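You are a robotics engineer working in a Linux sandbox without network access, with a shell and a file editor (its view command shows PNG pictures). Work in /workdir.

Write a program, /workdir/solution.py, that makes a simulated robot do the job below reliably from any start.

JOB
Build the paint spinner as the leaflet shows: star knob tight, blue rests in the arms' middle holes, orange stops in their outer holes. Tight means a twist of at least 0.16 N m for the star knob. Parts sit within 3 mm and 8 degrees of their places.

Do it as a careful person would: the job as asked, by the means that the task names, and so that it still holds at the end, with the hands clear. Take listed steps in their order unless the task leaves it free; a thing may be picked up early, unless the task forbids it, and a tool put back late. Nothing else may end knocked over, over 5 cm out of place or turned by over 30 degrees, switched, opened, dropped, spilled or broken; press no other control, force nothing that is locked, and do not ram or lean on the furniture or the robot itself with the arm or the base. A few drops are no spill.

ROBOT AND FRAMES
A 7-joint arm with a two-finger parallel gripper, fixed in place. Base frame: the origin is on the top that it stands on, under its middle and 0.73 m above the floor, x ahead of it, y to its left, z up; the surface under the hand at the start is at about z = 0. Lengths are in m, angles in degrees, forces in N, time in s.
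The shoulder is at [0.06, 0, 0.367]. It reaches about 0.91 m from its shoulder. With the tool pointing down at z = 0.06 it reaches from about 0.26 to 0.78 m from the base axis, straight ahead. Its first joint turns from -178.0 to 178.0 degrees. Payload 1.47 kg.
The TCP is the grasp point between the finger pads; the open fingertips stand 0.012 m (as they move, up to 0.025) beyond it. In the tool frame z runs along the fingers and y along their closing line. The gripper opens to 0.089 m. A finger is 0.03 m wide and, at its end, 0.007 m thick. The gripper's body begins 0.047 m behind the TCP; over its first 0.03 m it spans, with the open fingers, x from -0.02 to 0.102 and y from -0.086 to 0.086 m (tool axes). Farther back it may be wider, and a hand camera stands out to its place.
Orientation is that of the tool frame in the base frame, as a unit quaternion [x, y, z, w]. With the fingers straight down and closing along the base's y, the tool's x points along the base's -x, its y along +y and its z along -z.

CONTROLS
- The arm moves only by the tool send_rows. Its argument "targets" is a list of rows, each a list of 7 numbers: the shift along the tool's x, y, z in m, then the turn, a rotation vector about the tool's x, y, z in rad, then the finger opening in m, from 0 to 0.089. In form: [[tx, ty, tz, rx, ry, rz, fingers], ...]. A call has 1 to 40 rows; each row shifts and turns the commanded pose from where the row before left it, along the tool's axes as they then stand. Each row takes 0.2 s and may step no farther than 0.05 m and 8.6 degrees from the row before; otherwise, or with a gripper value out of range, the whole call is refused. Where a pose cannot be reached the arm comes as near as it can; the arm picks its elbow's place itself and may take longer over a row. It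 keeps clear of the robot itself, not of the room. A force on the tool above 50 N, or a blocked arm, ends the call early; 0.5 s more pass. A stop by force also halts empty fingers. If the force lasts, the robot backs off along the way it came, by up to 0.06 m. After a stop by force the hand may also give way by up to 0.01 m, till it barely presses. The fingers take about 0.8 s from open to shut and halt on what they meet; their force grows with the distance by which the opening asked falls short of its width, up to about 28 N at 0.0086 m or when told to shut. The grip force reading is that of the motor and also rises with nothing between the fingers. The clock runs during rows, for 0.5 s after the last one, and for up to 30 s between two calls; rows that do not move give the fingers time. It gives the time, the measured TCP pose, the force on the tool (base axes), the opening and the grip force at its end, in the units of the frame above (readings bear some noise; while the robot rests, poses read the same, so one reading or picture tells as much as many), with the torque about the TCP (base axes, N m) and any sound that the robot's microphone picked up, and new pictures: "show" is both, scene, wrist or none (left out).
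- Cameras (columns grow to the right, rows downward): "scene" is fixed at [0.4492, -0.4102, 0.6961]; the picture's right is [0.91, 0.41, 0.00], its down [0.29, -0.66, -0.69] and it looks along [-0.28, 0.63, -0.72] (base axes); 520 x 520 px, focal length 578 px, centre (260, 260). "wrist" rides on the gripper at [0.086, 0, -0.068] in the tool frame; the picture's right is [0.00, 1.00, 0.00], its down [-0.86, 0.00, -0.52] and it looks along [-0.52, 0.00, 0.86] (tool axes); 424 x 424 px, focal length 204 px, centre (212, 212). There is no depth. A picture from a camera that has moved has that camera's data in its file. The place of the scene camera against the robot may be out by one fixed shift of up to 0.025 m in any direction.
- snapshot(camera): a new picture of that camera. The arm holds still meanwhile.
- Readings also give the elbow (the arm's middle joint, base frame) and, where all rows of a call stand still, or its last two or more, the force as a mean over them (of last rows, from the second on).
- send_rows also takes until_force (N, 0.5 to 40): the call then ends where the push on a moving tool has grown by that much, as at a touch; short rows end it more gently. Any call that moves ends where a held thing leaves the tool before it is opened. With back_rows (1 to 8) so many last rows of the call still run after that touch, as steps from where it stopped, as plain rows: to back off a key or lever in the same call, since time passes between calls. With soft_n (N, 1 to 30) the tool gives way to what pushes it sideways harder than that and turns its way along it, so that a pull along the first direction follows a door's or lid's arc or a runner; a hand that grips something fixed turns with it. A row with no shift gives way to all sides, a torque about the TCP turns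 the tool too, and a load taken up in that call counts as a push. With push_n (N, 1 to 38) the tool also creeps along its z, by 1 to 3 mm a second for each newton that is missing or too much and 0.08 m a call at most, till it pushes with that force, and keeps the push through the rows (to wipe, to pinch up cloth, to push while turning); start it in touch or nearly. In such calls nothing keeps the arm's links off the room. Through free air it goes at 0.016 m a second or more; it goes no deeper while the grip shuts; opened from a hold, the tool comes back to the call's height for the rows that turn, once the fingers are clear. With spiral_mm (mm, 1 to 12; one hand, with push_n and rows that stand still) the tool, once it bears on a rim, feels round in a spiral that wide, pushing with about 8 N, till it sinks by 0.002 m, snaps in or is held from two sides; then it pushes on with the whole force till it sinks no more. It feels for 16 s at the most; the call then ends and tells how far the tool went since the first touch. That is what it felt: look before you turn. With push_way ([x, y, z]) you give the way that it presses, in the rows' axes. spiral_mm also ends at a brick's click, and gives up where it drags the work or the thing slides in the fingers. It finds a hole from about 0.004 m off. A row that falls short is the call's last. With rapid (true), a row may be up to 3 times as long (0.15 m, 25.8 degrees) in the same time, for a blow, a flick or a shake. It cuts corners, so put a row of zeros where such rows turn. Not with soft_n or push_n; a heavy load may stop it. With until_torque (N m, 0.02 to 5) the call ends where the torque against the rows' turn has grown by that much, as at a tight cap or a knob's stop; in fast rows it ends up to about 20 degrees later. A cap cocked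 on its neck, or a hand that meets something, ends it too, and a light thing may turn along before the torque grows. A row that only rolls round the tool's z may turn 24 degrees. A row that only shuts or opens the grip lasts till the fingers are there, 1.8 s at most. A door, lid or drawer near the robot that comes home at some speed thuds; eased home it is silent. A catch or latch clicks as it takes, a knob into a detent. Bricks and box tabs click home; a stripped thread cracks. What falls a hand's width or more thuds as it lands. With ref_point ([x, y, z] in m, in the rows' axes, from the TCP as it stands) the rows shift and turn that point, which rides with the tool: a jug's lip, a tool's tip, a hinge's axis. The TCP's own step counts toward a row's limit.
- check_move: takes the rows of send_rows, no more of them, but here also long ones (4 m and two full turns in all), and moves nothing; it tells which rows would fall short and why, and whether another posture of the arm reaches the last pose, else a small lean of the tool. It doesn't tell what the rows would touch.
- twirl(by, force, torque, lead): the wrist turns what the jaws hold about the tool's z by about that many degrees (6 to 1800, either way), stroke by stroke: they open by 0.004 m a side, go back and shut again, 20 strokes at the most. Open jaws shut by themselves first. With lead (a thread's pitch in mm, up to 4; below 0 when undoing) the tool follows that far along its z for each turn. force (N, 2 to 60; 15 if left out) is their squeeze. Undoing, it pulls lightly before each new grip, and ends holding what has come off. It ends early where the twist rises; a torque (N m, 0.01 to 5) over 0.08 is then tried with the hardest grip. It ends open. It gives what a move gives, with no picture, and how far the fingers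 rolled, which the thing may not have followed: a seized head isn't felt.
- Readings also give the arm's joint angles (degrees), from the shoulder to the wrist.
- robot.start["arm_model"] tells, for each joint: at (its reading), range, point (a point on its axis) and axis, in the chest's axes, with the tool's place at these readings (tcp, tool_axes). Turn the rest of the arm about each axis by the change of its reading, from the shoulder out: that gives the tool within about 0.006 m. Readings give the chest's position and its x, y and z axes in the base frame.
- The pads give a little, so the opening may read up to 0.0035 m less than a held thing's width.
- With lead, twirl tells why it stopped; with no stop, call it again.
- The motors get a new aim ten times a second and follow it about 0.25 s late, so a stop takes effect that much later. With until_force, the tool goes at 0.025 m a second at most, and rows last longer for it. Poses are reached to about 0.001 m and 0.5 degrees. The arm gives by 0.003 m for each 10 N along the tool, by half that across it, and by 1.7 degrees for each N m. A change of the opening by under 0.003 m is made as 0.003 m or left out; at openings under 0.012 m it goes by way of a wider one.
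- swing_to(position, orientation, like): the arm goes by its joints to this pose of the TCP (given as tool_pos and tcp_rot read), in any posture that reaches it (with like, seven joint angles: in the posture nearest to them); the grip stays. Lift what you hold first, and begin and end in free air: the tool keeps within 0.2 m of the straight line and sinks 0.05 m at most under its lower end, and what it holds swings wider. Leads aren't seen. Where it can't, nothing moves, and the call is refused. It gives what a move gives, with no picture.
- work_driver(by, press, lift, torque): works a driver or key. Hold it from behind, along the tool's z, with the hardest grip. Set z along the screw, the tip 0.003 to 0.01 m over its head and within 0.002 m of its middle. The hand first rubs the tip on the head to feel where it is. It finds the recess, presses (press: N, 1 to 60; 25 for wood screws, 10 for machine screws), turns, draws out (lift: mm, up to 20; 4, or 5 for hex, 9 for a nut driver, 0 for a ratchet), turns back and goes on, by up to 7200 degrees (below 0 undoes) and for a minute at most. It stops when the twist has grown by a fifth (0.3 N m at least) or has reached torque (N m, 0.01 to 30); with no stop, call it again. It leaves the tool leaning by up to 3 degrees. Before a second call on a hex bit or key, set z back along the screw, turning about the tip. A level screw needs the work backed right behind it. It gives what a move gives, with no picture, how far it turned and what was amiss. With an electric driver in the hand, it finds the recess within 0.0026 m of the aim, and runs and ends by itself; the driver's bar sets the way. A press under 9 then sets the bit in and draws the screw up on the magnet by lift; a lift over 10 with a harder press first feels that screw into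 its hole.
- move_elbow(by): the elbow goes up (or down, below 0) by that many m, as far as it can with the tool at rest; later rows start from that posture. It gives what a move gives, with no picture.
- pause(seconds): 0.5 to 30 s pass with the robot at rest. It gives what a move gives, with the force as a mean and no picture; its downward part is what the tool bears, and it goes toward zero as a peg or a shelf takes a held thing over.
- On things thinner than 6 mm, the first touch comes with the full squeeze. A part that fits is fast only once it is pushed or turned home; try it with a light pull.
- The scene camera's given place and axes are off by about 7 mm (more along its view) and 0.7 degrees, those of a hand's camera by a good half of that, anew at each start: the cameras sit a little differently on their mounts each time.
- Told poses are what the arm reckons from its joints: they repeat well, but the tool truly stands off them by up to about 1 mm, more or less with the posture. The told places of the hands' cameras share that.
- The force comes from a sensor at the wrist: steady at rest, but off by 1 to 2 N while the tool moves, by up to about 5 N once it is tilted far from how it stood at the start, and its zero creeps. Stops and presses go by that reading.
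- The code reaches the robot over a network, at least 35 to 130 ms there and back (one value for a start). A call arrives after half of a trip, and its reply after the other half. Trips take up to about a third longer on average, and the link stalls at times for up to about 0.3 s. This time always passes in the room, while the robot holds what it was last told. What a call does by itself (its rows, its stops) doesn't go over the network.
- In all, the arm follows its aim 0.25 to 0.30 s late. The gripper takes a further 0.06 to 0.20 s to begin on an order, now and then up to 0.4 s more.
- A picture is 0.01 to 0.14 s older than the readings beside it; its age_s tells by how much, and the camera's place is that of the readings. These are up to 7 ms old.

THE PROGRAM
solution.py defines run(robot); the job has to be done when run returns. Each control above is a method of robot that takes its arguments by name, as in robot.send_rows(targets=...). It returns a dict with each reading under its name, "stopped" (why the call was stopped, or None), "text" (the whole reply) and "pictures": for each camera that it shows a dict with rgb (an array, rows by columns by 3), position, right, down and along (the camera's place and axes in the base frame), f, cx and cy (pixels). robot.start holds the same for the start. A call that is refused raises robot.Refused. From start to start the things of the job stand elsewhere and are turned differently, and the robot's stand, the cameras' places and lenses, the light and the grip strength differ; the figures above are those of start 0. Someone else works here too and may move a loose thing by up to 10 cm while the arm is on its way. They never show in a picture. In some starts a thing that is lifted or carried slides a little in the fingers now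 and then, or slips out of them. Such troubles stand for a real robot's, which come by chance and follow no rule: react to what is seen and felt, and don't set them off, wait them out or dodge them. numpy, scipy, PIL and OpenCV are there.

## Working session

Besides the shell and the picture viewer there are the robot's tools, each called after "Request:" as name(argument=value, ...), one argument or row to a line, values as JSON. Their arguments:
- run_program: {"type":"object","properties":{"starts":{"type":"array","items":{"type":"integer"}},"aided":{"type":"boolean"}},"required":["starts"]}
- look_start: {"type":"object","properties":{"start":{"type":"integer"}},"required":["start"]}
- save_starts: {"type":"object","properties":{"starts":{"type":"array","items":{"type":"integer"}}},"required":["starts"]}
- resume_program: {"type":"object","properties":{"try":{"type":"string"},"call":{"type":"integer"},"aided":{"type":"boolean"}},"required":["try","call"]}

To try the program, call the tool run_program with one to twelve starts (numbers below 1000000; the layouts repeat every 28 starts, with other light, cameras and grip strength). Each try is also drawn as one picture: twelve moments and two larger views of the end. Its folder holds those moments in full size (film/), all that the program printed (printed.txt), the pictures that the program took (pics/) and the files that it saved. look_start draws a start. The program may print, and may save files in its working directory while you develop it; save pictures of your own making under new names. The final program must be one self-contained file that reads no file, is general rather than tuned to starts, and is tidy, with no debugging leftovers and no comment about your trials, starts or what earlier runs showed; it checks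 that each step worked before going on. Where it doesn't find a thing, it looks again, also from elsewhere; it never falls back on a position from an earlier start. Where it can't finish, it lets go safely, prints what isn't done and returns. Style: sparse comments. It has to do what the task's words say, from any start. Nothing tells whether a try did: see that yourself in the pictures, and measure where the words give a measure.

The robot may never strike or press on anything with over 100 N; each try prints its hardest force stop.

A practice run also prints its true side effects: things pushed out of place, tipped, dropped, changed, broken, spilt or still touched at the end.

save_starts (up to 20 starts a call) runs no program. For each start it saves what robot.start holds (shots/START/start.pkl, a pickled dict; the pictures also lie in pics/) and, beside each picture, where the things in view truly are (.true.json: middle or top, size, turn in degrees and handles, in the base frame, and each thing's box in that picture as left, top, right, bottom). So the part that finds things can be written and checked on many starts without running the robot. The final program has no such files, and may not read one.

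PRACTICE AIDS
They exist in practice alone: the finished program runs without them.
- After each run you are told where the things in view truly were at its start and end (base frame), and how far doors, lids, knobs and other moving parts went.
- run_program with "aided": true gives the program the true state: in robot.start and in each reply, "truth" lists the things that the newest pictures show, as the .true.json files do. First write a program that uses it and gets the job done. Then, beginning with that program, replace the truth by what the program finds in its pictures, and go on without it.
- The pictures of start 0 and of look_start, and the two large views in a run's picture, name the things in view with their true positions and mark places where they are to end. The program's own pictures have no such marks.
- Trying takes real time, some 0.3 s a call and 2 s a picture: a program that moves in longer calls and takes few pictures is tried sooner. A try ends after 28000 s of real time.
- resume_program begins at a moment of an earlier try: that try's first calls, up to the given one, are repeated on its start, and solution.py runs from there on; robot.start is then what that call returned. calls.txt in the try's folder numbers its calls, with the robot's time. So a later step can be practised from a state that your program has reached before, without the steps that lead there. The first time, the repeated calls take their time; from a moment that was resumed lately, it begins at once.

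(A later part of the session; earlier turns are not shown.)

```bash
cd /workdir; cat src/d_*.py src/e_*.py
```

```text
# ---------------------------------------------------------------- matching shapes to pictures

def ramp(value, low, high):
    return np.clip((value - low) / (high - low), 0, 1)


# hue from and to, saturation at which a colour begins and is full, brightness under which it fades
HUES = {"orange": (10, 21, 0.36, 0.56, 12), "wood": (24, 42, 0.13, 0.24, 45), "green": (95, 175, 0.08, 0.18, 8),
        "blue": (200, 226, 0.36, 0.68, 3), "red": (-12, 5, 0.3, 0.45, 15), "yellow": (42, 58, 0.42, 0.55, 15)}


def likeness(colour, rgb):
    """How well each pixel suits a colour, from 0 to 1."""
    if colour == "board":
        return np.maximum(likeness("green", rgb), likeness("wood", rgb))
    hsv = cv2.cvtColor(rgb.reshape(1, -1, 3), cv2.COLOR_RGB2HSV).reshape(rgb.shape) if rgb.size else rgb
    hue, chroma, value = hsv[..., 0], hsv[..., 1] * hsv[..., 2], hsv[..., 2]
    if colour in HUES:
        low, high, pale, full, dim = HUES[colour]
        beyond = np.abs(wrap(hue - (low + high) / 2, 360)) - (high - low) / 2
        like = ramp(beyond, 2 + (high - low) / 5, 0) * ramp(chroma / (value + dim), pale, full)
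        return like * (1 - likeness("yellow", rgb)) if colour == "wood" else like
    if colour == "dark":
        return ramp(np.log(value + chroma + 5), np.log(250), np.log(15))
    return ramp(chroma / (value + 40), 0.27, 0.12) * (1 - likeness("green", rgb))


def grey_balance(pictures):
    """Channel gains that make the pictures' light, pale areas grey."""
    rgb = np.concatenate([picture["rgb"][::4, ::4].reshape(-1, 3) for picture in pictures]).astype(float)
    rgb, gains = rgb[(rgb.mean(1) > 95) & (rgb.max(1) < 245)], np.ones(3)
    for share in (0.6, 0.7, 0.8, 0.87):
        pale = rgb[(rgb * gains).min(1) > share * (rgb * gains).max(1)]
        if len(pale) > 100:
            gains = np.median(pale.mean(1, keepdims=True) / pale, 0)
    return gains


class Sight:
    """What the wrist camera can see from a tool pose. `mount` is its pose on the tool, shared by all sights."""

    def __init__(self, picture, tool, opening, mount):
        self.tool, self.mount = tool, mount
        self.hand = [solid.moved(tool) for solid in hand_solids(opening)]
        self.f, self.centre = picture["f"], np.array([picture["cx"], picture["cy"]]) - 0.5

    @property
    def camera(self):
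        return self.tool @ self.mount

    def pixels(self, points):
        """Where points appear, and whether that is within the picture."""
        local = (points - self.camera[:3, 3]) @ self.camera[:3, :3]
        uv = self.f * local[..., :2] / np.maximum(local[..., 2:], 1e-3)
        return uv + self.centre, np.all(np.abs(uv) < self.centre - 4, -1) & (local[..., 2] > 0.02)

    def sees(self, points, blockers):
        free, eye = self.pixels(points)[1], self.camera[:3, 3]
        if free.any():
            flat = points[free]
            middle = flat.mean(0)
            sight, spread = np.linspace(eye, middle, 30), norm(flat - middle).max() + 0.015
            for solid in self.hand + blockers:
                if solid.distance(sight).min() < spread:
                    free[free] = ~solid.hides(points[free], eye, 0.0003 if solid in self.hand else -0.0012)
        return free


class View(Sight):
    def __init__(self, picture, tool, opening, mount, balance):
        super().__init__(picture, tool, opening, mount)
        rgb = np.float32(picture["rgb"] * balance)
        self.fine, self.coarse = cv2.GaussianBlur(rgb, (0, 0), 0.6), cv2.GaussianBlur(rgb, (0, 0), 1.2)

    def colours(self, uv, coarse=False):
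        flat = np.float32(uv).reshape(-1, 2)
        padded = np.resize(flat, (len(flat) // 512 + 1, 512, 2))
        found = cv2.remap(self.coarse if coarse else self.fine, padded, None, cv2.INTER_LINEAR,
                          borderMode=cv2.BORDER_REPLICATE)
        return found.reshape(-1, 3)[:len(flat)].reshape(uv.shape[:-1] + (3,))


def contrast(change):
    grey = change.mean(-1, keepdims=True)
    return grey[..., 0] ** 2 + 1.5 * ((change - grey) ** 2).sum(-1)


class Match:
    """The picture's edges beside a shape's edges, for several poses of the shape at once."""

    def __init__(self, shape, poses, view, blockers, reach):
        camera = view.camera
        eyes = np.einsum("hji,hj->hi", poses[:, :3, :3], camera[:3, 3] - poses[:, :3, 3])
        front = [eyes @ normal.T > (normal * shape.points).sum(1) for normal in (shape.one, shape.other)]
        h, i = np.nonzero((front[0] != front[1]) | (front[0] & shape.sharp))
        for solid in shape.solids:
            free = ~solid.hides(shape.points[i], eyes[h], -0.0004)
            h, i = h[free], i[free]
        points = np.einsum("nij,nj->ni", poses[h, :3, :3], shape.points[i]) + poses[h, :3, 3]
        free = view.sees(points, blockers)
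        h, i, points = h[free], i[free], points[free]
        outline = front[0][h, i] != front[1][h, i]

        ray = (points - camera[:3, 3]) @ camera[:3, :3]
        turn = camera[:3, :3].T @ poses[h, :3, :3]
        stretch, outward = (np.einsum("nij,nj->ni", turn, v) for v in (shape.stretch[i], shape.one[i] + shape.other[i]))
        across = np.cross(ray, stretch)
        length = norm(across[:, :2]) + 1e-12
        across *= (np.where((across * outward).sum(1) < 0, -1, 1) / length)[:, None]
        self.pose, self.points, self.uv = h, points, view.pixels(points)[0]
        self.slope = view.f / ray[:, 2:] * across @ camera[:3, :3].T
        self.weight = np.minimum(view.f * length / ray[:, 2] ** 2, 6) * np.where(outline, 1, 0.5)
        self.offset, self.support = self.scan(shape.colour, view, across[:, :2], outline, reach)

    def scan(self, colour, view, normal, outline, reach):
        step = 1 if reach <= 4 else reach / 4
        steps = np.arange(-np.ceil(reach / step) - 2, np.ceil(reach / step) + 3) * step
        line = self.uv[:, None] + steps[:, None] * normal[:, None]
        aside = 0.8 * step * normal[:, None, ::-1] * (1, -1)
        left, right = view.colours(line + aside, step > 1.4), view.colours(line - aside, step > 1.4)
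        rgb = (left + right) / 2
        change = contrast(rgb[:, 2:] - rgb[:, :-2]) - contrast(left - right)[:, 1:-1]
        edge = np.sqrt(np.maximum(change, 0))
        before, here, after = edge[:, :-2], edge[:, 1:-1], edge[:, 2:]
        offset = steps[2:-2] + step * np.clip((after - before) / (4 * here - 2 * before - 2 * after + 1e-9), -0.5, 0.5)
        faint = 0.1 * (rgb[:, 2:-2].mean(-1) + 40)
        support = here ** 2 / (here ** 2 + faint ** 2) * (here >= np.maximum(before, after))
        like = likeness(colour, rgb)
        if colour == "dark":
            like = ramp(like - like.min(1, keepdims=True), 0.03, 0.15)
        inside, outside = like[:, :-4], like[:, 4:]
        support *= np.where(outline[:, None], (0.2 + 0.8 * inside) * (1 - 0.6 * outside * (colour != "metal")),
                            0.3 + 0.7 * np.maximum(inside, outside))
        best = np.argmax(support * np.exp(-(offset / reach) ** 2 * 1.5), 1)[:, None]
        return np.take_along_axis(offset, best, 1)[:, 0], np.take_along_axis(support, best, 1)[:, 0]

    def trust(self, scale):
        return self.weight * self.support / (1 + (self.offset / scale) ** 2) ** 2

    def totals(self, count):
        """For each pose, the length of edge that the picture bears out and the length that should show."""
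        borne = self.weight * self.support * np.exp(-(self.offset / 1.2) ** 2)
        return np.array([np.bincount(self.pose, values, count) for values in (borne, self.weight)])


def stiffness(shift, turn, frame=np.eye(4)):
    """How firmly a pose is believed, from its spreads along and about the frame's axes."""
    axes = np.kron(np.eye(2), frame[:3, :3])
    return axes @ np.diag(np.r_[np.ones(3) * shift, np.ones(3) * turn] ** -2.0) @ axes.T


def nudged(shape, poses, steps):
    middle = carry(poses, shape.middle[None])[..., 0, :]
    return pose(middle + steps[..., :3], steps[..., 3:]) @ shifted(poses, -middle)


def refine(shape, starts, views, blockers, belief, reaches, poses=None):
    """Draws the poses onto the pictures' edges, searching by each reach in turn (pixels)."""
    poses, count = starts if poses is None else poses, len(starts)
    for reach in reaches:
        middle = carry(poses, shape.middle[None])[:, 0]
        drift = np.c_[middle - carry(starts, shape.middle[None])[:, 0], turn_of(poses @ np.swapaxes(starts, 1, 2))]
        A, b = np.tile(belief, (count, 1, 1)), -drift @ belief
        for view in views:
            match = Match(shape, poses, view, blockers, reach)
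            J = np.c_[match.slope, np.cross(match.points - middle[match.pose], match.slope)]
            weighted = J * (match.trust(0.6 * reach) / reach ** 2)[:, None]
            np.add.at(A, match.pose, weighted[:, :, None] * J[:, None])
            np.add.at(b, match.pose, weighted * match.offset[:, None])
        poses = nudged(shape, poses, 1.2 * np.linalg.solve(A, b[..., None])[..., 0])
    return poses


def judge(shape, poses, views, blockers):
    """For each pose, the share of its edges that the views bear out, and a merit for choosing among poses."""
    borne, due = sum(Match(shape, poses, view, blockers, 2).totals(len(poses)) for view in views)
    sunk = np.maximum(0, -0.003 - (poses[:, 2, :3] @ shape.points.T).min(1) - poses[:, 2, 3])
    return borne / (due + 15), borne - (0.4 + 20 * sunk) * due


def agreement(shape, T, views, blockers):
    return judge(shape, T[None], views, blockers)[0][0]


# ---------------------------------------------------------------- finding things

CELL = 0.0025
LEAFLET_WIDTH, LEAFLET_TOP, LEAFLET_SLOPE = 0.42, 0.268, rad(63)


class Plan:
    """Several views laid over each other on level planes, as seen from above."""

    def __init__(self, views, blockers, low=(-0.4, -0.9), high=(0.95, 0.9)):
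        self.views, self.low = views, np.array(low)
        self.size = tuple(np.int32((np.array(high) - low) / CELL))
        self.weights, self.likes = [], {}
        for view in views:
            side, eye = len(view.fine), view.camera[:3, 3]
            uv = np.mgrid[1.5:side:4, 1.5:side:4].T
            rays = np.dstack([(uv - view.centre) / view.f, np.ones(uv.shape[:2])]) @ view.camera[:3, :3].T
            depth = (eye[2] - 0.015) / np.maximum(-rays[..., 2], 1e-3)
            seen = view.sees(eye + rays * depth[..., None], blockers) & (unit(rays)[..., 2] < -0.5)
            weight = cv2.erode(np.float32(seen / depth * unit(rays)[..., 2] ** 2), np.ones((3, 3)))
            self.weights.append(cv2.resize(weight, (side, side)))

    def spread(self, view, image, z):
        to_camera = inverse(view.camera)[:3] @ [[CELL, 0, self.low[0]], [0, CELL, self.low[1]], [0, 0, z], [0, 0, 1]]
        lens = np.array([[view.f, 0, view.centre[0]], [0, view.f, view.centre[1]], [0, 0, 1]])
        return cv2.warpPerspective(image, lens @ to_camera, self.size, flags=cv2.INTER_LINEAR | cv2.WARP_INVERSE_MAP)

    def mean(self, layers, z):
        """The weighted mean of one flattened layer per view, zero where nothing is seen, and where that is."""
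        weights = [self.spread(view, weight, z) for view, weight in zip(self.views, self.weights)]
        return sum(w * layer for w, layer in zip(weights, layers)) / (sum(weights) + 0.2), 1 - 0.2 / (sum(weights) + 0.2)

    def colour(self, colour, z):
        if colour not in self.likes:
            self.likes[colour] = [np.float32(likeness(colour, view.fine)) for view in self.views]
        return self.mean([self.spread(view, like, z) for view, like in zip(self.views, self.likes[colour])], z)

    def edges(self, z):
        return self.mean([edge_directions(self.spread(view, view.fine, z)) for view in self.views], z)[0]

    def place(self, row, column, z):
        return np.array([self.low[0] + column * CELL, self.low[1] + row * CELL, z])


def edge_directions(rgb):
    """Edges as complex numbers of up to unit size, turned by twice their normal's angle."""
    across, down, third = cv2.Sobel(rgb, -1, 1, 0), cv2.Sobel(rgb, -1, 0, 1), np.full(3, 1 / 3, np.float32)
    field = (across ** 2 - down ** 2) @ third + 2j * ((across * down) @ third)
    return field / (np.abs(field) + (0.5 * (rgb @ third + 40)) ** 2)


def grid_round(radius):
    span = np.arange(-int(radius / CELL) - 1, int(radius / CELL) + 2) * CELL
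    return span + 1j * span[:, None]


def filtered(image, kernel):
    return cv2.filter2D(np.float32(image), -1, np.float32(kernel / np.abs(kernel).sum()), borderType=cv2.BORDER_CONSTANT)


def share(colour_map, patch):
    like, seen = colour_map
    return filtered(like, patch) / (filtered(seen, patch) + 0.05)


def bar_responses(shape, plan):
    length, width = shape.points[:, :2].max(0)
    wood, green = plan.colour("wood", 0.02), plan.colour("green", 0.008)
    for yaw in rad(np.arange(0, 180, 4 if shape is ARM else 6)):
        at = grid_round(shape.radius + 0.02) * np.exp(-1j * yaw)
        beyond = np.maximum(np.abs(at.real) - length, np.abs(at.imag) - width)
        inside, round_it = beyond < 0, np.abs(beyond - 0.011) < 0.007
        if shape is ARM:
            response = filtered(wood[0], inside) - 1.5 * share(wood, round_it)
        elif shape is PEG_BOARD:
            response = np.minimum(share(wood, beyond < -0.015), 1.5 * share(green, inside & (beyond > -0.013)))
        else:
            response = np.minimum(share(wood, inside) + filtered(green[0], inside), 3 * filtered(green[0], inside))
        yield response - (shape is not ARM) * share(green, round_it), 0.015 if shape is ARM else shape.height / 2, yaw


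def disc_responses(shape, plan):
    radius = 0.0165 if shape is KNOB else shape.radius
    at = grid_round(radius + 0.016)
    heights = {FOOT: (0.01,), HUB: (0.02, 0.03), BEARING: (0.009, 0.017), KNOB: (0.015, 0.028)}
    for z in heights.get(shape, (0.01, 0.024, 0.038)):
        like, round_it = plan.colour(shape.colour, z), np.abs(np.abs(at) - radius - 0.01) < 0.004
        response = share(like, np.abs(at) < 0.9 * radius)
        if shape is KNOB:
            sides = [share(like, round_it & ((at * 1j ** k).real > 0.7 * np.abs(at))) for k in range(4)]
            response = 5 * (response - (np.max(sides, 0) + np.median(sides, 0)) / 2)
        else:
            response -= share(like, round_it)
        if shape in heights:
            edges, ring = plan.edges(z), np.exp(-((np.abs(at) - radius) / 0.002) ** 2 + 2j * np.angle(at))
            response = 0.4 * response + 0.64 * (filtered(edges.real, ring.real) + filtered(edges.imag, ring.imag))
        yield response, {FOOT: 0.043, HUB: z - 0.006, BEARING: z - 0.004, KNOB: z - 0.005}.get(shape, z), 0.0


def spots(shape, plan, count):
    """The likeliest places for the middle of a shape, best first."""
    best, where = -1, 0
    for response, z, yaw in (bar_responses if shape.turns == 2 else disc_responses)(shape, plan):
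        best, where = np.maximum(best, response), np.where(response > best, z + 1j * yaw, where)
    found = []
    while len(found) < count and best.max() > 0.15:
        row, column = np.unravel_index(best.argmax(), best.shape)
        found.append((pose(plan.place(row, column, where[row, column].real), Z * where[row, column].imag), best.max()))
        apart = np.maximum(shape.points[:, :2].max(0), 0.02) / CELL
        cv2.ellipse(best, ((float(column), float(row)), 2 * apart, np.degrees(where[row, column].imag)), -1, -1)
    return found


def attitudes(shape):
    """The ways a shape may lie, about its middle."""
    if shape is ARM:
        return np.array([pose(X * x, X * rad(roll)) for roll in (0, 30, 90, 150, 180, 210, 270, 330) for x in (-0.012, 0, 0.012)])
    if shape in GROUNDED:
        return np.array([pose(shift, Z * yaw) for shift in (0 * X, X / 150, -X / 150, Y / 150, -Y / 150) for yaw in (0, 0.05, -0.05)])
    tilts = {0: 1, 22: 5, 60: 9, 90: 12, 125: 9, 180: 1}
    spins = np.arange(3) * 2 * np.pi / 3 / shape.turns if shape.turns else [0]
    tipped = [spin(heading(2 * np.pi * k / count), rad(tilt)) for tilt, count in tilts.items() for k in range(count)]
    return np.array([T @ spin(Z, angle) for T in tipped for angle in spins] + [shifted(spin(Z, angle), Z * rise)
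                    for rise in (-0.008, 0, 0.008) for angle in np.r_[spins, spins + np.mean(spins) / 2]])


def levelled(shape, T):
    """The pose turned about the shape's middle till its axis is plumb."""
    up = T[:3, 2] * np.sign(T[2, 2])
    return nudged(shape, T, np.r_[0, 0, 0, unit(np.cross(up, Z)) * np.arccos(min(up[2], 1))])


def identify(shape, starts, views, blockers):
    """The pose that the views bear out best, searched from several starts, and its agreement."""
    distance = min(norm(view.camera[:3, 3] - starts[0, :3, 3]) for view in views)
    wide = np.clip(1.7 / distance, 4.5, 10)
    belief = stiffness(0.012, 0.01 if shape in GROUNDED else 0.25)
    belief[5, 5] = 0.25 ** -2
    poses = refine(shape, starts, views, blockers, belief, (wide, 0.7 * wide, 4, 3))
    poses = poses[np.argsort(-judge(shape, poses, views, blockers)[1])[:6]]
    shakes = np.r_[np.zeros((1, 6)), np.eye(6)[:3] * 0.003, np.eye(6)[:3] * -0.003]
    if shape not in GROUNDED:
        shakes = np.r_[shakes, [np.r_[poses[0, :3, 2] * rise, poses[0, :3, 0] * np.pi] for rise in (-0.003, 0, 0.003)]]
    poses = np.concatenate([poses[1:], nudged(shape, poses[0], shakes)])
    poses = refine(shape, poses, views, blockers, belief, (4, 3, 3, 2, 2))
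    scores, merits = judge(shape, poses, views, blockers)
    best, score = poses[merits.argmax()], scores[merits.argmax()]
    if shape is BEARING and best[2, 2] < 0:
        best = nudged(shape, best, np.r_[0, 0, 0, best[:3, 0] * np.pi])
    if abs(best[2, 2]) > np.cos(rad(12)):
        level = refine(shape, levelled(shape, best)[None], views, blockers, stiffness(0.005, (1e-3, 1e-3, 0.2)), (3, 2, 2))[0]
        level_score = agreement(shape, level, views, blockers)
        if level_score > score - 0.04:
            return level, level_score
    return best, score


def find_leaflet(views, blockers):
    """The standing leaflet as solids, from the features that its views share; empty if it isn't seen."""
    sift, features, points = cv2.SIFT_create(contrastThreshold=0.02), [], []
    for view in views:
        keys, marks = sift.detectAndCompute(cv2.resize(np.uint8(np.minimum(view.fine.mean(-1), 255)), None, fx=2, fy=2), None)
        if len(keys) > 10:
            uv = (np.array([key.pt for key in keys]) - 0.5) / 2
            rays = unit(np.c_[(uv - view.centre) / view.f, np.ones(len(uv))]) @ view.camera[:3, :3].T
            features.append((view.camera[:3, 3], rays, unit(np.sqrt(marks))))
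    for (eye, rays, marks), (other_eye, other_rays, other_marks) in itertools.combinations(features, 2):
        base = other_eye - eye
        fits = np.abs(unit(np.cross(base, rays)) @ other_rays.T) < 0.02
        alike = np.where(fits, marks @ other_marks.T, 0)
        i = np.flatnonzero((alike.argmax(0)[alike.argmax(1)] == np.arange(len(rays))) & (alike.max(1) > 0.88))
        a, b = rays[i], other_rays[alike.argmax(1)[i]]
        cos = (a * b).sum(1)
        along = (a @ base - cos * (b @ base)) / (1 - cos ** 2 + 1e-9)
        at = eye + a * along[:, None]
        points.append(at[(cos < 0.98) & (along > 0.1) & (along < 0.9) & (at[:, 2] > 0.03) & (at[:, 2] < LEAFLET_TOP)])
    points = np.concatenate(points + [np.zeros((0, 3))])
    if len(points) < 20:
        return []
    backs = heading(rad(np.arange(0, 360, 1.0)))
    depths = backs @ points.T - points[:, 2] / np.tan(LEAFLET_SLOPE)
    votes = np.array([np.convolve(np.histogram(row, 500, (-1, 1))[0], (1, 2, 2, 2, 1), "same") for row in depths])
    way, step = np.unravel_index(votes.argmax(), votes.shape)
    on_sheet = np.abs(depths[way] - (step + 0.5) / 250 + 1) < 0.008
    frame = spin(Z, rad(way)) @ pose(X * np.median(depths[way, on_sheet]))
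    side = np.sort(carry(inverse(frame), points[on_sheet])[:, 1])
    side = side[np.abs(side - np.median(side)) < LEAFLET_WIDTH]
    if len(side) < 15 or np.ptp(points[on_sheet, 2]) < 0.1:
        return []
    low, high = min(side[2] - 0.02, side[-3] - LEAFLET_WIDTH + 0.005), max(side[-3] + 0.02, side[2] + LEAFLET_WIDTH - 0.005)
    sheet = box((-0.007, low, -0.01), (0.05, high, LEAFLET_TOP / np.sin(LEAFLET_SLOPE) + 0.004))
    return [sheet.moved(frame @ spin(Y, np.pi / 2 - LEAFLET_SLOPE)), box((0.07, low, 0), (0.2, high, 0.13)).moved(frame),
            box((0.13, low, 0), (0.18, high, LEAFLET_TOP)).moved(frame)]


def find_cloths(plan):
    """Boxes round the heaps of coloured cloth, level by level."""
    solids = []
    for z in (0.02, 0.05, 0.08):
        cloth = cv2.blur(plan.colour("red", z)[0] + plan.colour("yellow", z)[0], (5, 5))
        heap = cv2.morphologyEx(np.uint8(cloth > 0.6), cv2.MORPH_OPEN, np.ones((9, 9)))
        for contour in cv2.findContours(heap, cv2.RETR_EXTERNAL, cv2.CHAIN_APPROX_SIMPLE)[0]:
            (column, row), size, angle = cv2.minAreaRect(contour)
            if z == 0.02 or any(solid.distance(plan.place(row, column, z - 0.03)) < 0 for solid in solids):
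                half = np.r_[np.array(size) * CELL * 0.43, 0.02]
                solids.append(Solid(pose(plan.place(row, column, z), Z * rad(angle)), half))
    return solids


class Thing:
    """A thing on the table; once it is mounted, `base` is the thing that it rides on."""

    def __init__(self, shape, T):
        self.shape, self.T, self.base = shape, T, None
        self.home, self.tries = T, 0

    @property
    def middle(self):
        return carry(self.T, self.shape.middle[None])[0]

    @property
    def solids(self):
        return [solid.moved(self.T) for solid in self.shape.solids]


def solids_of(things, *but):
    return [solid for thing in things if thing not in but for solid in thing.solids]


def calibrate(mount, things, views, blockers, reaches):
    """Adjusts the camera's mount and the things' poses together till all views agree."""
    for reach in reaches:
        A, b = np.zeros((6 * len(things) + 6,) * 2), np.zeros(6 * len(things) + 6)
        A[:6, :6] = stiffness((0.002, 0.002, 0.005), 0.006)
        error = inverse(CAMERA) @ mount
        b[:6] = -A[:6, :6] @ np.r_[error[:3, 3], turn_of(error)]
        for k, thing in enumerate(things, 1):
            own, others = np.r_[6 * k:6 * k + 6], blockers + solids_of(things, thing)
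            A[np.ix_(own, own)] += stiffness(0.004, 0.03)
            if thing.shape in GROUNDED:
                ground = np.array([0, 0, 0.0005 ** -2, 0.002 ** -2, 0.002 ** -2, 0])
                A[own, own] += ground
                b[own] += ground * np.r_[-thing.T[:3, 3], np.cross(thing.T[:3, 2], Z)]
            for view in views:
                match, camera = Match(thing.shape, thing.T[None], view, others, reach), view.camera
                borne, due = match.weight @ match.support, match.weight.sum()
                if borne > 0.35 * due:
                    J = np.c_[-match.slope @ camera[:3, :3], np.cross(match.slope, match.points - camera[:3, 3]) @ camera[:3, :3],
                              match.slope, np.cross(match.points - thing.middle, match.slope)]
                    weighted, both = J.T * match.trust(0.6 * reach) / reach ** 2, np.r_[:6, own]
                    A[np.ix_(both, both)] += weighted @ J
                    b[both] += weighted @ match.offset
        steps = 1.2 * np.linalg.solve(A, b).reshape(-1, 6)
        mount[:] = mount @ pose(steps[0, :3], steps[0, 3:])
        for thing, step in zip(things, steps[1:]):
            thing.T = nudged(thing.shape, thing.T, step)


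def discover(shape, plan, known, blockers, count):
    """Up to so many things of a shape in the plan's views, other than the known ones, best first."""
    found = []
    for T, response in spots(shape, plan, count + sum(thing.shape is shape for thing in known) + 3):
        if crowded(Thing(shape, shifted(T, Z * 0.004) @ pose(-shape.middle)), known) or (len(found) >= count and response < 0.5 * max(r for _, r, _ in found)):
            continue
        others = blockers + solids_of(known)
        probes = T[:3, 3] + np.r_[np.eye(3), -np.eye(3)] * 0.012
        clarity = [view.sees(probes, blockers).mean() / norm(view.camera[:3, 3] - T[:3, 3]) for view in plan.views]
        views = [plan.views[i] for i in np.argsort(clarity)[::-1][:4]]
        T, score = identify(shape, T @ attitudes(shape) @ pose(-shape.middle), views, others)
        found.append((Thing(shape, T), response, score))
    new = []
    for thing, response, score in sorted(found, key=lambda entry: -entry[1] - entry[2]):
        if score > 0.22 and thing.middle[2] < 0.13 and len(new) < count and not crowded(thing, known + new):
            new.append(thing)
    return new


def crowded(thing, things):
    """Whether another thing takes up the room that this one would need."""
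    boards = (PARTS_BOARD, PEG_BOARD)
    if thing.shape in boards:
        return any(solid.distance(thing.middle) < 0.04 for solid in solids_of(t for t in things if t.shape in boards))
    core = carry(thing.T, thing.shape.middle + np.outer((0, 0.08, -0.08) if thing.shape is ARM else (0,), X))
    return any(solid.distance(core).min() < (-0.003 if other.shape in boards else 0.003)
               for other in things for solid in other.solids)
```

```bash
cd /workdir; cat src/f_*.py src/g_*.py
```

```text
# ---------------------------------------------------------------- keeping track of the table

STOCK = {FOOT: 1, PARTS_BOARD: 1, PEG_BOARD: 1, ARM: 2, HUB: 1, REST: 4, STOP: 4, KNOB: 1, BEARING: 1}
UNSEEN = [box((-2, -2, 0), (2, 2, 0.275))]


class Moved(Trouble):
    """The table is no longer as it was last seen."""


class Bench:
    """What is known of the things on the table, and the looking that keeps it true."""

    def __init__(self, robot):
        self.robot, self.arm = robot, Arm(robot, self.room)
        self.lens, self.mount, self.balance = robot.start["pictures"]["wrist"], CAMERA.copy(), None
        self.things, self.leaflet, self.cloths = [], UNSEEN, []
        self.held, self.grip = None, np.eye(4)
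        self.surveys = 0

    def room(self, *but):
        return self.leaflet + self.cloths + solids_of(self.things, self.held, *but)

    def blockers(self, *but):
        return STAND + self.leaflet + solids_of(self.things, *but)

    def all(self, shape):
        return [thing for thing in self.things if thing.shape is shape]

    def mounted(self, *shapes):
        return [thing for thing in self.things if thing.base and (thing.shape in shapes or not shapes)]

    @property
    def foot(self):
        if not self.all(FOOT):
            raise Moved("the foot is not to be seen")
        return self.all(FOOT)[0]

    def move(self, thing, T):
        """Notes a thing's new pose; what rides on it goes along."""
        for rider in self.things:
            if rider.base is thing:
                self.move(rider, T @ inverse(thing.T) @ rider.T)
        thing.T = T

    def shoot(self):
        if self.held:
            self.held.T = self.arm.T @ self.grip
        return self.robot.snapshot(camera="wrist")["pictures"]["wrist"], self.arm.T, self.arm.opening

    def view(self):
        return View(*self.shoot(), self.mount, self.balance)

    def look_at(self, thing, earlier=(), distance=0.17):
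        """Takes a picture of a thing, from another side than the earlier ones."""
        target, axis = thing.middle, thing.T[:3, 2]
        probes = carry(thing.T, thing.shape.points[::len(thing.shape.points) // 24]) * (1, 1, 0) + Z * target[2] * 1.4
        turn, lean, u, v, far = grid(rad(np.arange(-160, 161, 40)), (0, -0.3, 0.35), (0, -0.45, 0.45), (-0.4, -0.05), (1, 1.3, 1.7))
        tools = pointing_down((0, 0, 0), bearing_of(target - SHOULDER) + turn, lean)
        cameras = tools @ self.mount
        rays = np.einsum("nij,nj->ni", cameras[:, :3, :3], unit(np.c_[u, v, np.ones_like(u)]))
        tools = shifted(tools, target - (distance * far)[:, None] * rays - cameras[:, :3, 3])
        slant = np.arccos(-rays[:, 2])
        cost = 3 * (far - 1) + np.abs(u) + 4 * np.abs(slant - rad(28))
        for view in earlier:
            cost += 6 * np.maximum(0, rad(48) - np.arccos(np.clip(rays @ unit(target - view.camera[:3, 3]), -1, 1)))
        if abs(axis[2]) < 0.9:
            cost += 3 * np.abs(rays @ axis)
        hand = np.concatenate([finger_balls(self.arm.opening), hand_balls(self.arm.opening), self.arm.load])
        clear = np.flatnonzero(clearance(carry_balls(tools, hand), STAND + [TABLE] + self.room()) > 0.022)
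        order = clear[np.argsort(cost[clear])][:160]
        q, reached = postures(tools[order])
        cost = np.where(reached & (self.arm.gaps(q) > 0.02), cost[order] + strain(q) + 0.3 * norm(q - self.arm.q), np.inf)
        best, blockers = np.argsort(cost)[:40], self.blockers(thing, self.held, *self.mounted())
        for i in best:
            sight = Sight(self.lens, tools[order[i]], self.arm.opening, self.mount)
            sight.hand += [solid.moved(sight.tool @ self.grip) for solid in self.held.shape.solids] if self.held else []
            cost[i] += 8 * (1 - sight.sees(probes, blockers).mean())
        for i in best[np.argsort(cost[best])][:6]:
            if np.isfinite(cost[i]) and self.arm.travel(q[i]):
                return self.view()
        raise Trouble(f"no place to look at the {thing.shape.name} from")

    def look_round(self, thing, count, distance, earlier=()):
        views = []
        for _ in range(count):
            views.append(self.look_at(thing, [*earlier, *views], distance))
        return views

    def survey(self):
        """Pictures of the whole table from above; each survey takes them from other places."""
        reach, lean, shift = ((0.39, 20, 0), (0.33, 5, 15), (0.48, 25, -12))[self.surveys % 3]
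        self.surveys += 1
        azimuths, shots = rad(np.arange(-105, 106, 30) + shift), []
        for azimuth in azimuths[::-1] if self.arm.q[0] > 0 else azimuths:
            q, reached = postures(pointing_down(SHOULDER + reach * heading(azimuth) + Z * 0.35, azimuth, rad(lean))[None])
            if reached[0] and self.arm.gaps(q)[0] > 0.03 and self.arm.travel(q[0]):
                shots.append(self.shoot())
        if not shots:
            raise Trouble("no place to look at the table from")
        if self.balance is None:
            self.balance = grey_balance([picture for picture, _, _ in shots])
        return [View(*shot, self.mount, self.balance) for shot in shots]

    def take_stock(self):
        """Finds everything anew but for what is mounted."""
        first, views = self.leaflet is UNSEEN, self.survey()
        while self.leaflet is UNSEEN:
            self.leaflet = find_leaflet(views, STAND) or (UNSEEN if self.surveys % 3 else [])
            views += self.survey() if self.leaflet is UNSEEN else []
        plan = Plan(views, STAND + self.leaflet)
        self.cloths = find_cloths(plan)
        self.things = [thing for thing in self.things if thing.base or (thing.shape is FOOT and self.mounted())]
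        if self.mounted():
            self.find_foot(plan)
        for shape, count in STOCK.items():
            if first and shape is HUB:
                calibrate(self.mount, self.things, views, STAND + self.leaflet, (8, 8, 6, 5, 4, 4, 3, 3, 2, 2))
                plan = Plan(views, STAND + self.leaflet)
            if len(self.all(shape)) < count:
                self.things += discover(shape, plan, self.things, STAND + self.leaflet, count - len(self.all(shape)))
        return views

    def learn_camera(self, survey):
        """Finds how the camera truly sits on the hand, from close views of the arms and the foot."""
        views = []
        for thing, count in [(arm, 3) for arm in self.all(ARM)] + [(self.foot, 2)]:
            for _ in range(count):
                views.append(self.look_at(thing, views[-2:], 0.2))
            T, score = self.identify(thing, views[-count:])
            thing.T = T if score > 0.35 else thing.T
        calibrate(self.mount, self.things, survey + views, STAND + self.leaflet, (4, 3, 3, 2, 2, 1.5, 1.5))
        self.leaflet = find_leaflet(survey, STAND) or self.leaflet

    def identify(self, thing, views):
        shape = thing.shape
        at = pose(thing.middle, Z * bearing_of(thing.T[:3, 0]))
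        return identify(shape, at @ attitudes(shape) @ pose(-shape.middle), views, self.blockers(thing))

    def bears_out(self, thing, T, views, least):
        """Whether each view that shows enough of a thing agrees with the pose; None if none shows enough."""
        borne, due = np.array([Match(thing.shape, T[None], view, self.blockers(thing), 2).totals(1)[:, 0] for view in views]).T
        return bool(np.all((borne > least * due)[due > 25])) if due.max() > 25 else None

    def locate(self, thing):
        """Measures a loose thing's pose from close by, and its neighbours' with it."""
        distance, views = 0.21 if thing.shape is ARM else 0.16, []
        for count in range(1, 5):
            views.append(self.look_at(thing, views, distance))
            if count == 1:
                continue
            T, score = self.identify(thing, views[-3:])
            if score > 0.3:
                thing.T = T
            sure = score > (0.5, 0.42, 0.34)[count - 2] and self.bears_out(thing, T, views[-3:], 0.22)
            if sure and (count > 2 or abs(T[2, 2]) > 0.999):
                return self.check_neighbours(thing, views[-3:])
            if score < 0.2:
                break
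        raise Moved(f"the {thing.shape.name} is not where it was")

    def check_neighbours(self, thing, views):
        for other in self.things:
            gap = min(solid.distance(thing.middle) for solid in other.solids)
            if other is not thing and other.shape is not FOOT and not other.base and gap < 0.09:
                belief = stiffness(0.002, (0.003, 0.003, 0.02) if other.shape in GROUNDED else 0.03)
                T = refine(other.shape, other.T[None], views, self.blockers(other), belief, (4, 3, 2))[0]
                if self.bears_out(other, T, views, 0.25):
                    other.T = T

    def confirm(self, thing):
        """Checks with one more picture that a thing is still in its place."""
        view = self.view()
        belief = stiffness(0.0008, (0.004, 0.004, 0.01))
        T = refine(thing.shape, thing.T[None], [view], self.blockers(thing), belief, (3, 2, 2))[0]
        if self.bears_out(thing, T, [view], 0.2) is False or norm(T[:3, 3] - thing.T[:3, 3]) > 0.0025:
            raise Trouble(f"the {thing.shape.name} has shifted")
        self.move(thing, T)

    def find_foot(self, plan):
        for found in discover(FOOT, plan, [], STAND + self.leaflet, 1):
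            self.move(self.foot, pose(found.T[:3, 3] - self.foot.T[:3, 3]) @ self.foot.T)
            self.follow_spinner(plan.views, 0.002)

    def follow_spinner(self, views, spread):
        """Fits the foot, and the rotor's turn and tilt, to fresh views; tells whether they bear it out."""
        foot = self.foot
        start = pose(foot.T[:3, 3] * (1, 1, 0))
        T = refine(FOOT, start[None], views, self.blockers(foot), stiffness((spread, spread, 0.0007), 1e-3), (5, 4, 3, 2, 2))[0]
        if self.bears_out(foot, T, views[-1:], 0.15) is False:
            return False
        self.move(foot, pose(T[:3, 3] - foot.T[:3, 3]) @ foot.T)
        rotor = self.mounted(ARM) or self.mounted(HUB)
        for thing in rotor:
            shape, blockers = thing.shape, self.blockers(thing, *(rotor if thing is rotor[0] else []), *self.mounted(REST, STOP))
            middle = foot.T[:3, 3] + Z * (SEAT[shape] + shape.height / 2)
            start, belief = shifted(thing.T, middle - thing.middle), stiffness(0.0006, (0.025, 0.025, 0.1))
            for turns in ([0], rad(np.arange(-45, 46, 3 if shape is ARM else 10))):
                starts = nudged(shape, start, np.outer(turns, np.eye(6)[5]))
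                poses = refine(shape, starts, views, blockers, belief, (6, 4, 3, 2, 2))
                scores, merits = judge(shape, poses, views, blockers)
                if scores[merits.argmax()] > (0.45 if shape is ARM else 1):
                    break
            if scores[merits.argmax()] > 0.25:
                self.turn_rotor(thing, poses[merits.argmax()])
            elif self.bears_out(thing, start, views, 0.25) is False and thing is rotor[0]:
                return False
        return True

    def turn_rotor(self, thing, T):
        if thing is (self.mounted(ARM) + [None])[0]:
            self.move(thing.base, T @ inverse(thing.T) @ thing.base.T)
        else:
            self.move(thing, T)

    def measure_spinner(self, part=None):
        """Looks at the foot and what is on it from two sides; returns the views."""
        for distance in (0.2, 0.22, 0.3):
            views = self.look_round(part or self.foot, 2, distance)
            if self.follow_spinner(views, 0.003) and self.bears_out(self.foot, self.foot.T, views, 0.15):
                return views
            centre = self.foot.T[:2, 3]
            self.find_foot(Plan(views[-1:], STAND + self.leaflet, centre - 0.25, centre + 0.25))
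        raise Moved("the foot is not where it was")


# ---------------------------------------------------------------- choosing how to hold a thing

WIDTH = {FOOT: 0.012, BEARING: 0.034, HUB: 0.055, ARM: 0.028, KNOB: 0.035, REST: 0.022, STOP: 0.016}
BANDS = {BEARING: (0, 0.01), HUB: (0, 0.022), KNOB: (0.013, 0.022), REST: (PIN, 0.0253), STOP: (PIN, 0.047)}
BITES = {BEARING: (0.005,), HUB: (0.011,), KNOB: (0.0175,), REST: (0.018, 0.022), STOP: (0.027, 0.038)}
SPINS = spin(Z, rad(np.arange(0, 360, 15)))


def grips_on(width, point, x, depth, azimuth, lean):
    """Poses in the tool frame that put a point of the thing between the pads, that deep behind their tips."""
    return pose(np.c_[x, 0 * x, fingertip(width) - depth]) @ inverse(pointing_down(point, azimuth, lean))


def round_holds(width, band, heights, azimuths=(0,)):
    """Grips, and their costs, on a round body that the pads can touch within a band along its axis."""
    height, x, depth, azimuth, lean = grid(heights, (0, -0.005, 0.005, -0.01, 0.01), (0.0005, 0.003, 0.007),
                                           azimuths, rad(np.arange(-180, 180, 15)))
    grips = grips_on(width, np.outer(height, Z), x, depth, azimuth, lean)
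    axis = carry(grips, np.outer(np.linspace(*band, 40), Z))
    behind = fingertip(width) - axis[..., 2]
    inset = np.minimum(0.0155 - np.abs(axis[..., 0]), behind) * (behind < 0.022)
    length, inset = (inset > 0.0005).mean(1) * np.ptp(band), inset.max(1)
    firm = (length > 0.004) & (inset > 0.0035)
    return grips[firm], 0.01 / length[firm] + 0.008 / inset[firm] + 40 * np.abs(x[firm])


def holds_on(shape):
    if shape is ARM:
        along, depth, azimuth, side, lean = grid((0.045, 0.06, 0.08, 0.105), (0.0045, 0.002, -0.0005), (0, np.pi), (0, np.pi),
                                                 rad([0, -8, 8, -16, 16]))
        grips = grips_on(WIDTH[ARM], np.outer(along, X) + shape.middle, 0 * along, depth, azimuth, side + lean)
        return grips, 60 * (along - 0.045) + 200 * (0.0045 - depth) + 3 * np.abs(lean) + 1.5 * (grips[:, 0, 3] < 0)
    return round_holds(WIDTH[shape], BANDS[shape], BITES[shape], rad(np.arange(0, 90, 15)) if shape is HUB else (0,))


def alike(shape, T):
    """The poses in which a thing looks the same to the fingers."""
    if shape in (ARM, HUB):
        return T @ SPINS[::len(SPINS) // shape.turns]
    across = carry(inverse(T), np.array([Z, 0 * Z]))
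    poses = T @ spin(Z, bearing_of(across[0] - across[1]) * (abs(T[2, 2]) < 0.99)) @ SPINS
    return np.r_[poses, poses @ pose(2 * shape.middle, X * np.pi)] if shape is BEARING else poses


def way_out(tools, rise):
    """The hand leaves a place straight up by the rise, and then up and back."""
    lifted = shifted(tools, np.multiply.outer(rise, Z))
    return lifted, shifted(lifted, 0.04 * unit(Z - tools[..., :3, 2]))


class Access:
    """The cost of having the hand on a thing, for each of its places and each grip."""

    def __init__(self, width, places, grips, solids, rise, costs=0.0, least=0.0012):
        self.width, self.places, self.rise, self.least = width, places, rise, least
        self.solids = STAND + [TABLE] + solids
        self.tools = places[:, None] @ inverse(grips)
        down, aslant = -self.tools[..., 2, 2], np.abs(self.tools[..., 2, 1])
        self.cost = np.where((down > 0.2) & (aslant < 0.6), np.reshape(costs, (-1, 1)) + 3 * (1 - down) + 2 * aslant, np.inf)
        self.checked = np.zeros(len(grips), bool)
        self.opening, self.q = np.full(self.cost.shape, width + 0.007), np.zeros(self.cost.shape + (7,))

    def gaps(self, tools, spheres):
        return clearance(carry_balls(tools, spheres), self.solids, 0.02)

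    def check(self, batch):
        """Adds, for some of the grips, what the room and the arm's reach make them cost."""
        self.checked[batch] = True
        narrow, wide = self.width + 0.007, self.width + 0.014
        whole_hand = np.r_[finger_balls(wide), hand_balls(wide)]

        def live():
            place, grip = np.nonzero(np.isfinite(self.cost[:, batch]))
            return place, batch[grip]

        for spheres, share, least, ample in ((np.r_[finger_balls(self.width), finger_balls(narrow)], 0, self.least, 0.003),
                                             (hand_balls(wide), 0, 0.005, 0.02),
                                             (np.r_[finger_balls(narrow), hand_balls(wide)], 0.4, self.least, 0.004),
                                             (whole_hand, 1, self.least, 0.005)):
            i = live()
            gap = self.gaps(shifted(self.tools[i], share * self.rise * Z), spheres)
            self.cost[i] += np.where(gap < least, np.inf, 2 * ramp(gap, ample, least) ** 2)
        i = live()
        if not len(i[0]):
            return
        tools = self.tools[i]
        roomy = np.minimum(self.gaps(tools, finger_balls(wide)), self.gaps(shifted(tools, 0.4 * self.rise * Z), finger_balls(wide))) \
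            > np.minimum(0.002, self.gaps(tools, finger_balls(narrow)) - 0.0003)
        self.opening[i] = np.where(roomy, wide, narrow)
        lifted, away = way_out(tools, self.rise)
        q, fine = postures(tools)
        cost = strain(q) + 1.5 * ~roomy
        fine &= clearance(link_balls(q)[:, 3:], self.solids) > 0.008
        for T in (lifted, away):
            q, reached = postures(T, q)
            fine &= reached
        fine &= (self.gaps(away, whole_hand) > 0.006) & (clearance(link_balls(q)[:, 3:], self.solids) > 0.008)
        self.cost[i] += np.where(fine, cost + strain(q), np.inf)
        self.q[i] = q

    def best(self, grip):
        return self.cost[:, grip].argmin(), grip


def cheapest(costs, *ends):
    """The grip that costs least over all ends of a carry, or None if none serves them all."""
    def totals():
        return costs + sum(end.cost.min(0) + ~end.checked for end in ends)

    while np.isfinite(totals().min()):
        unchecked = ~np.all([end.checked for end in ends], 0)
        order = np.argsort(totals())
        if not unchecked[order[0]]:
            return order[0]
        batch = order[unchecked[order]][:16]
        for end in ends:
            end.check(batch[np.isfinite(totals()[batch]) & ~end.checked[batch]])
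    return None
```

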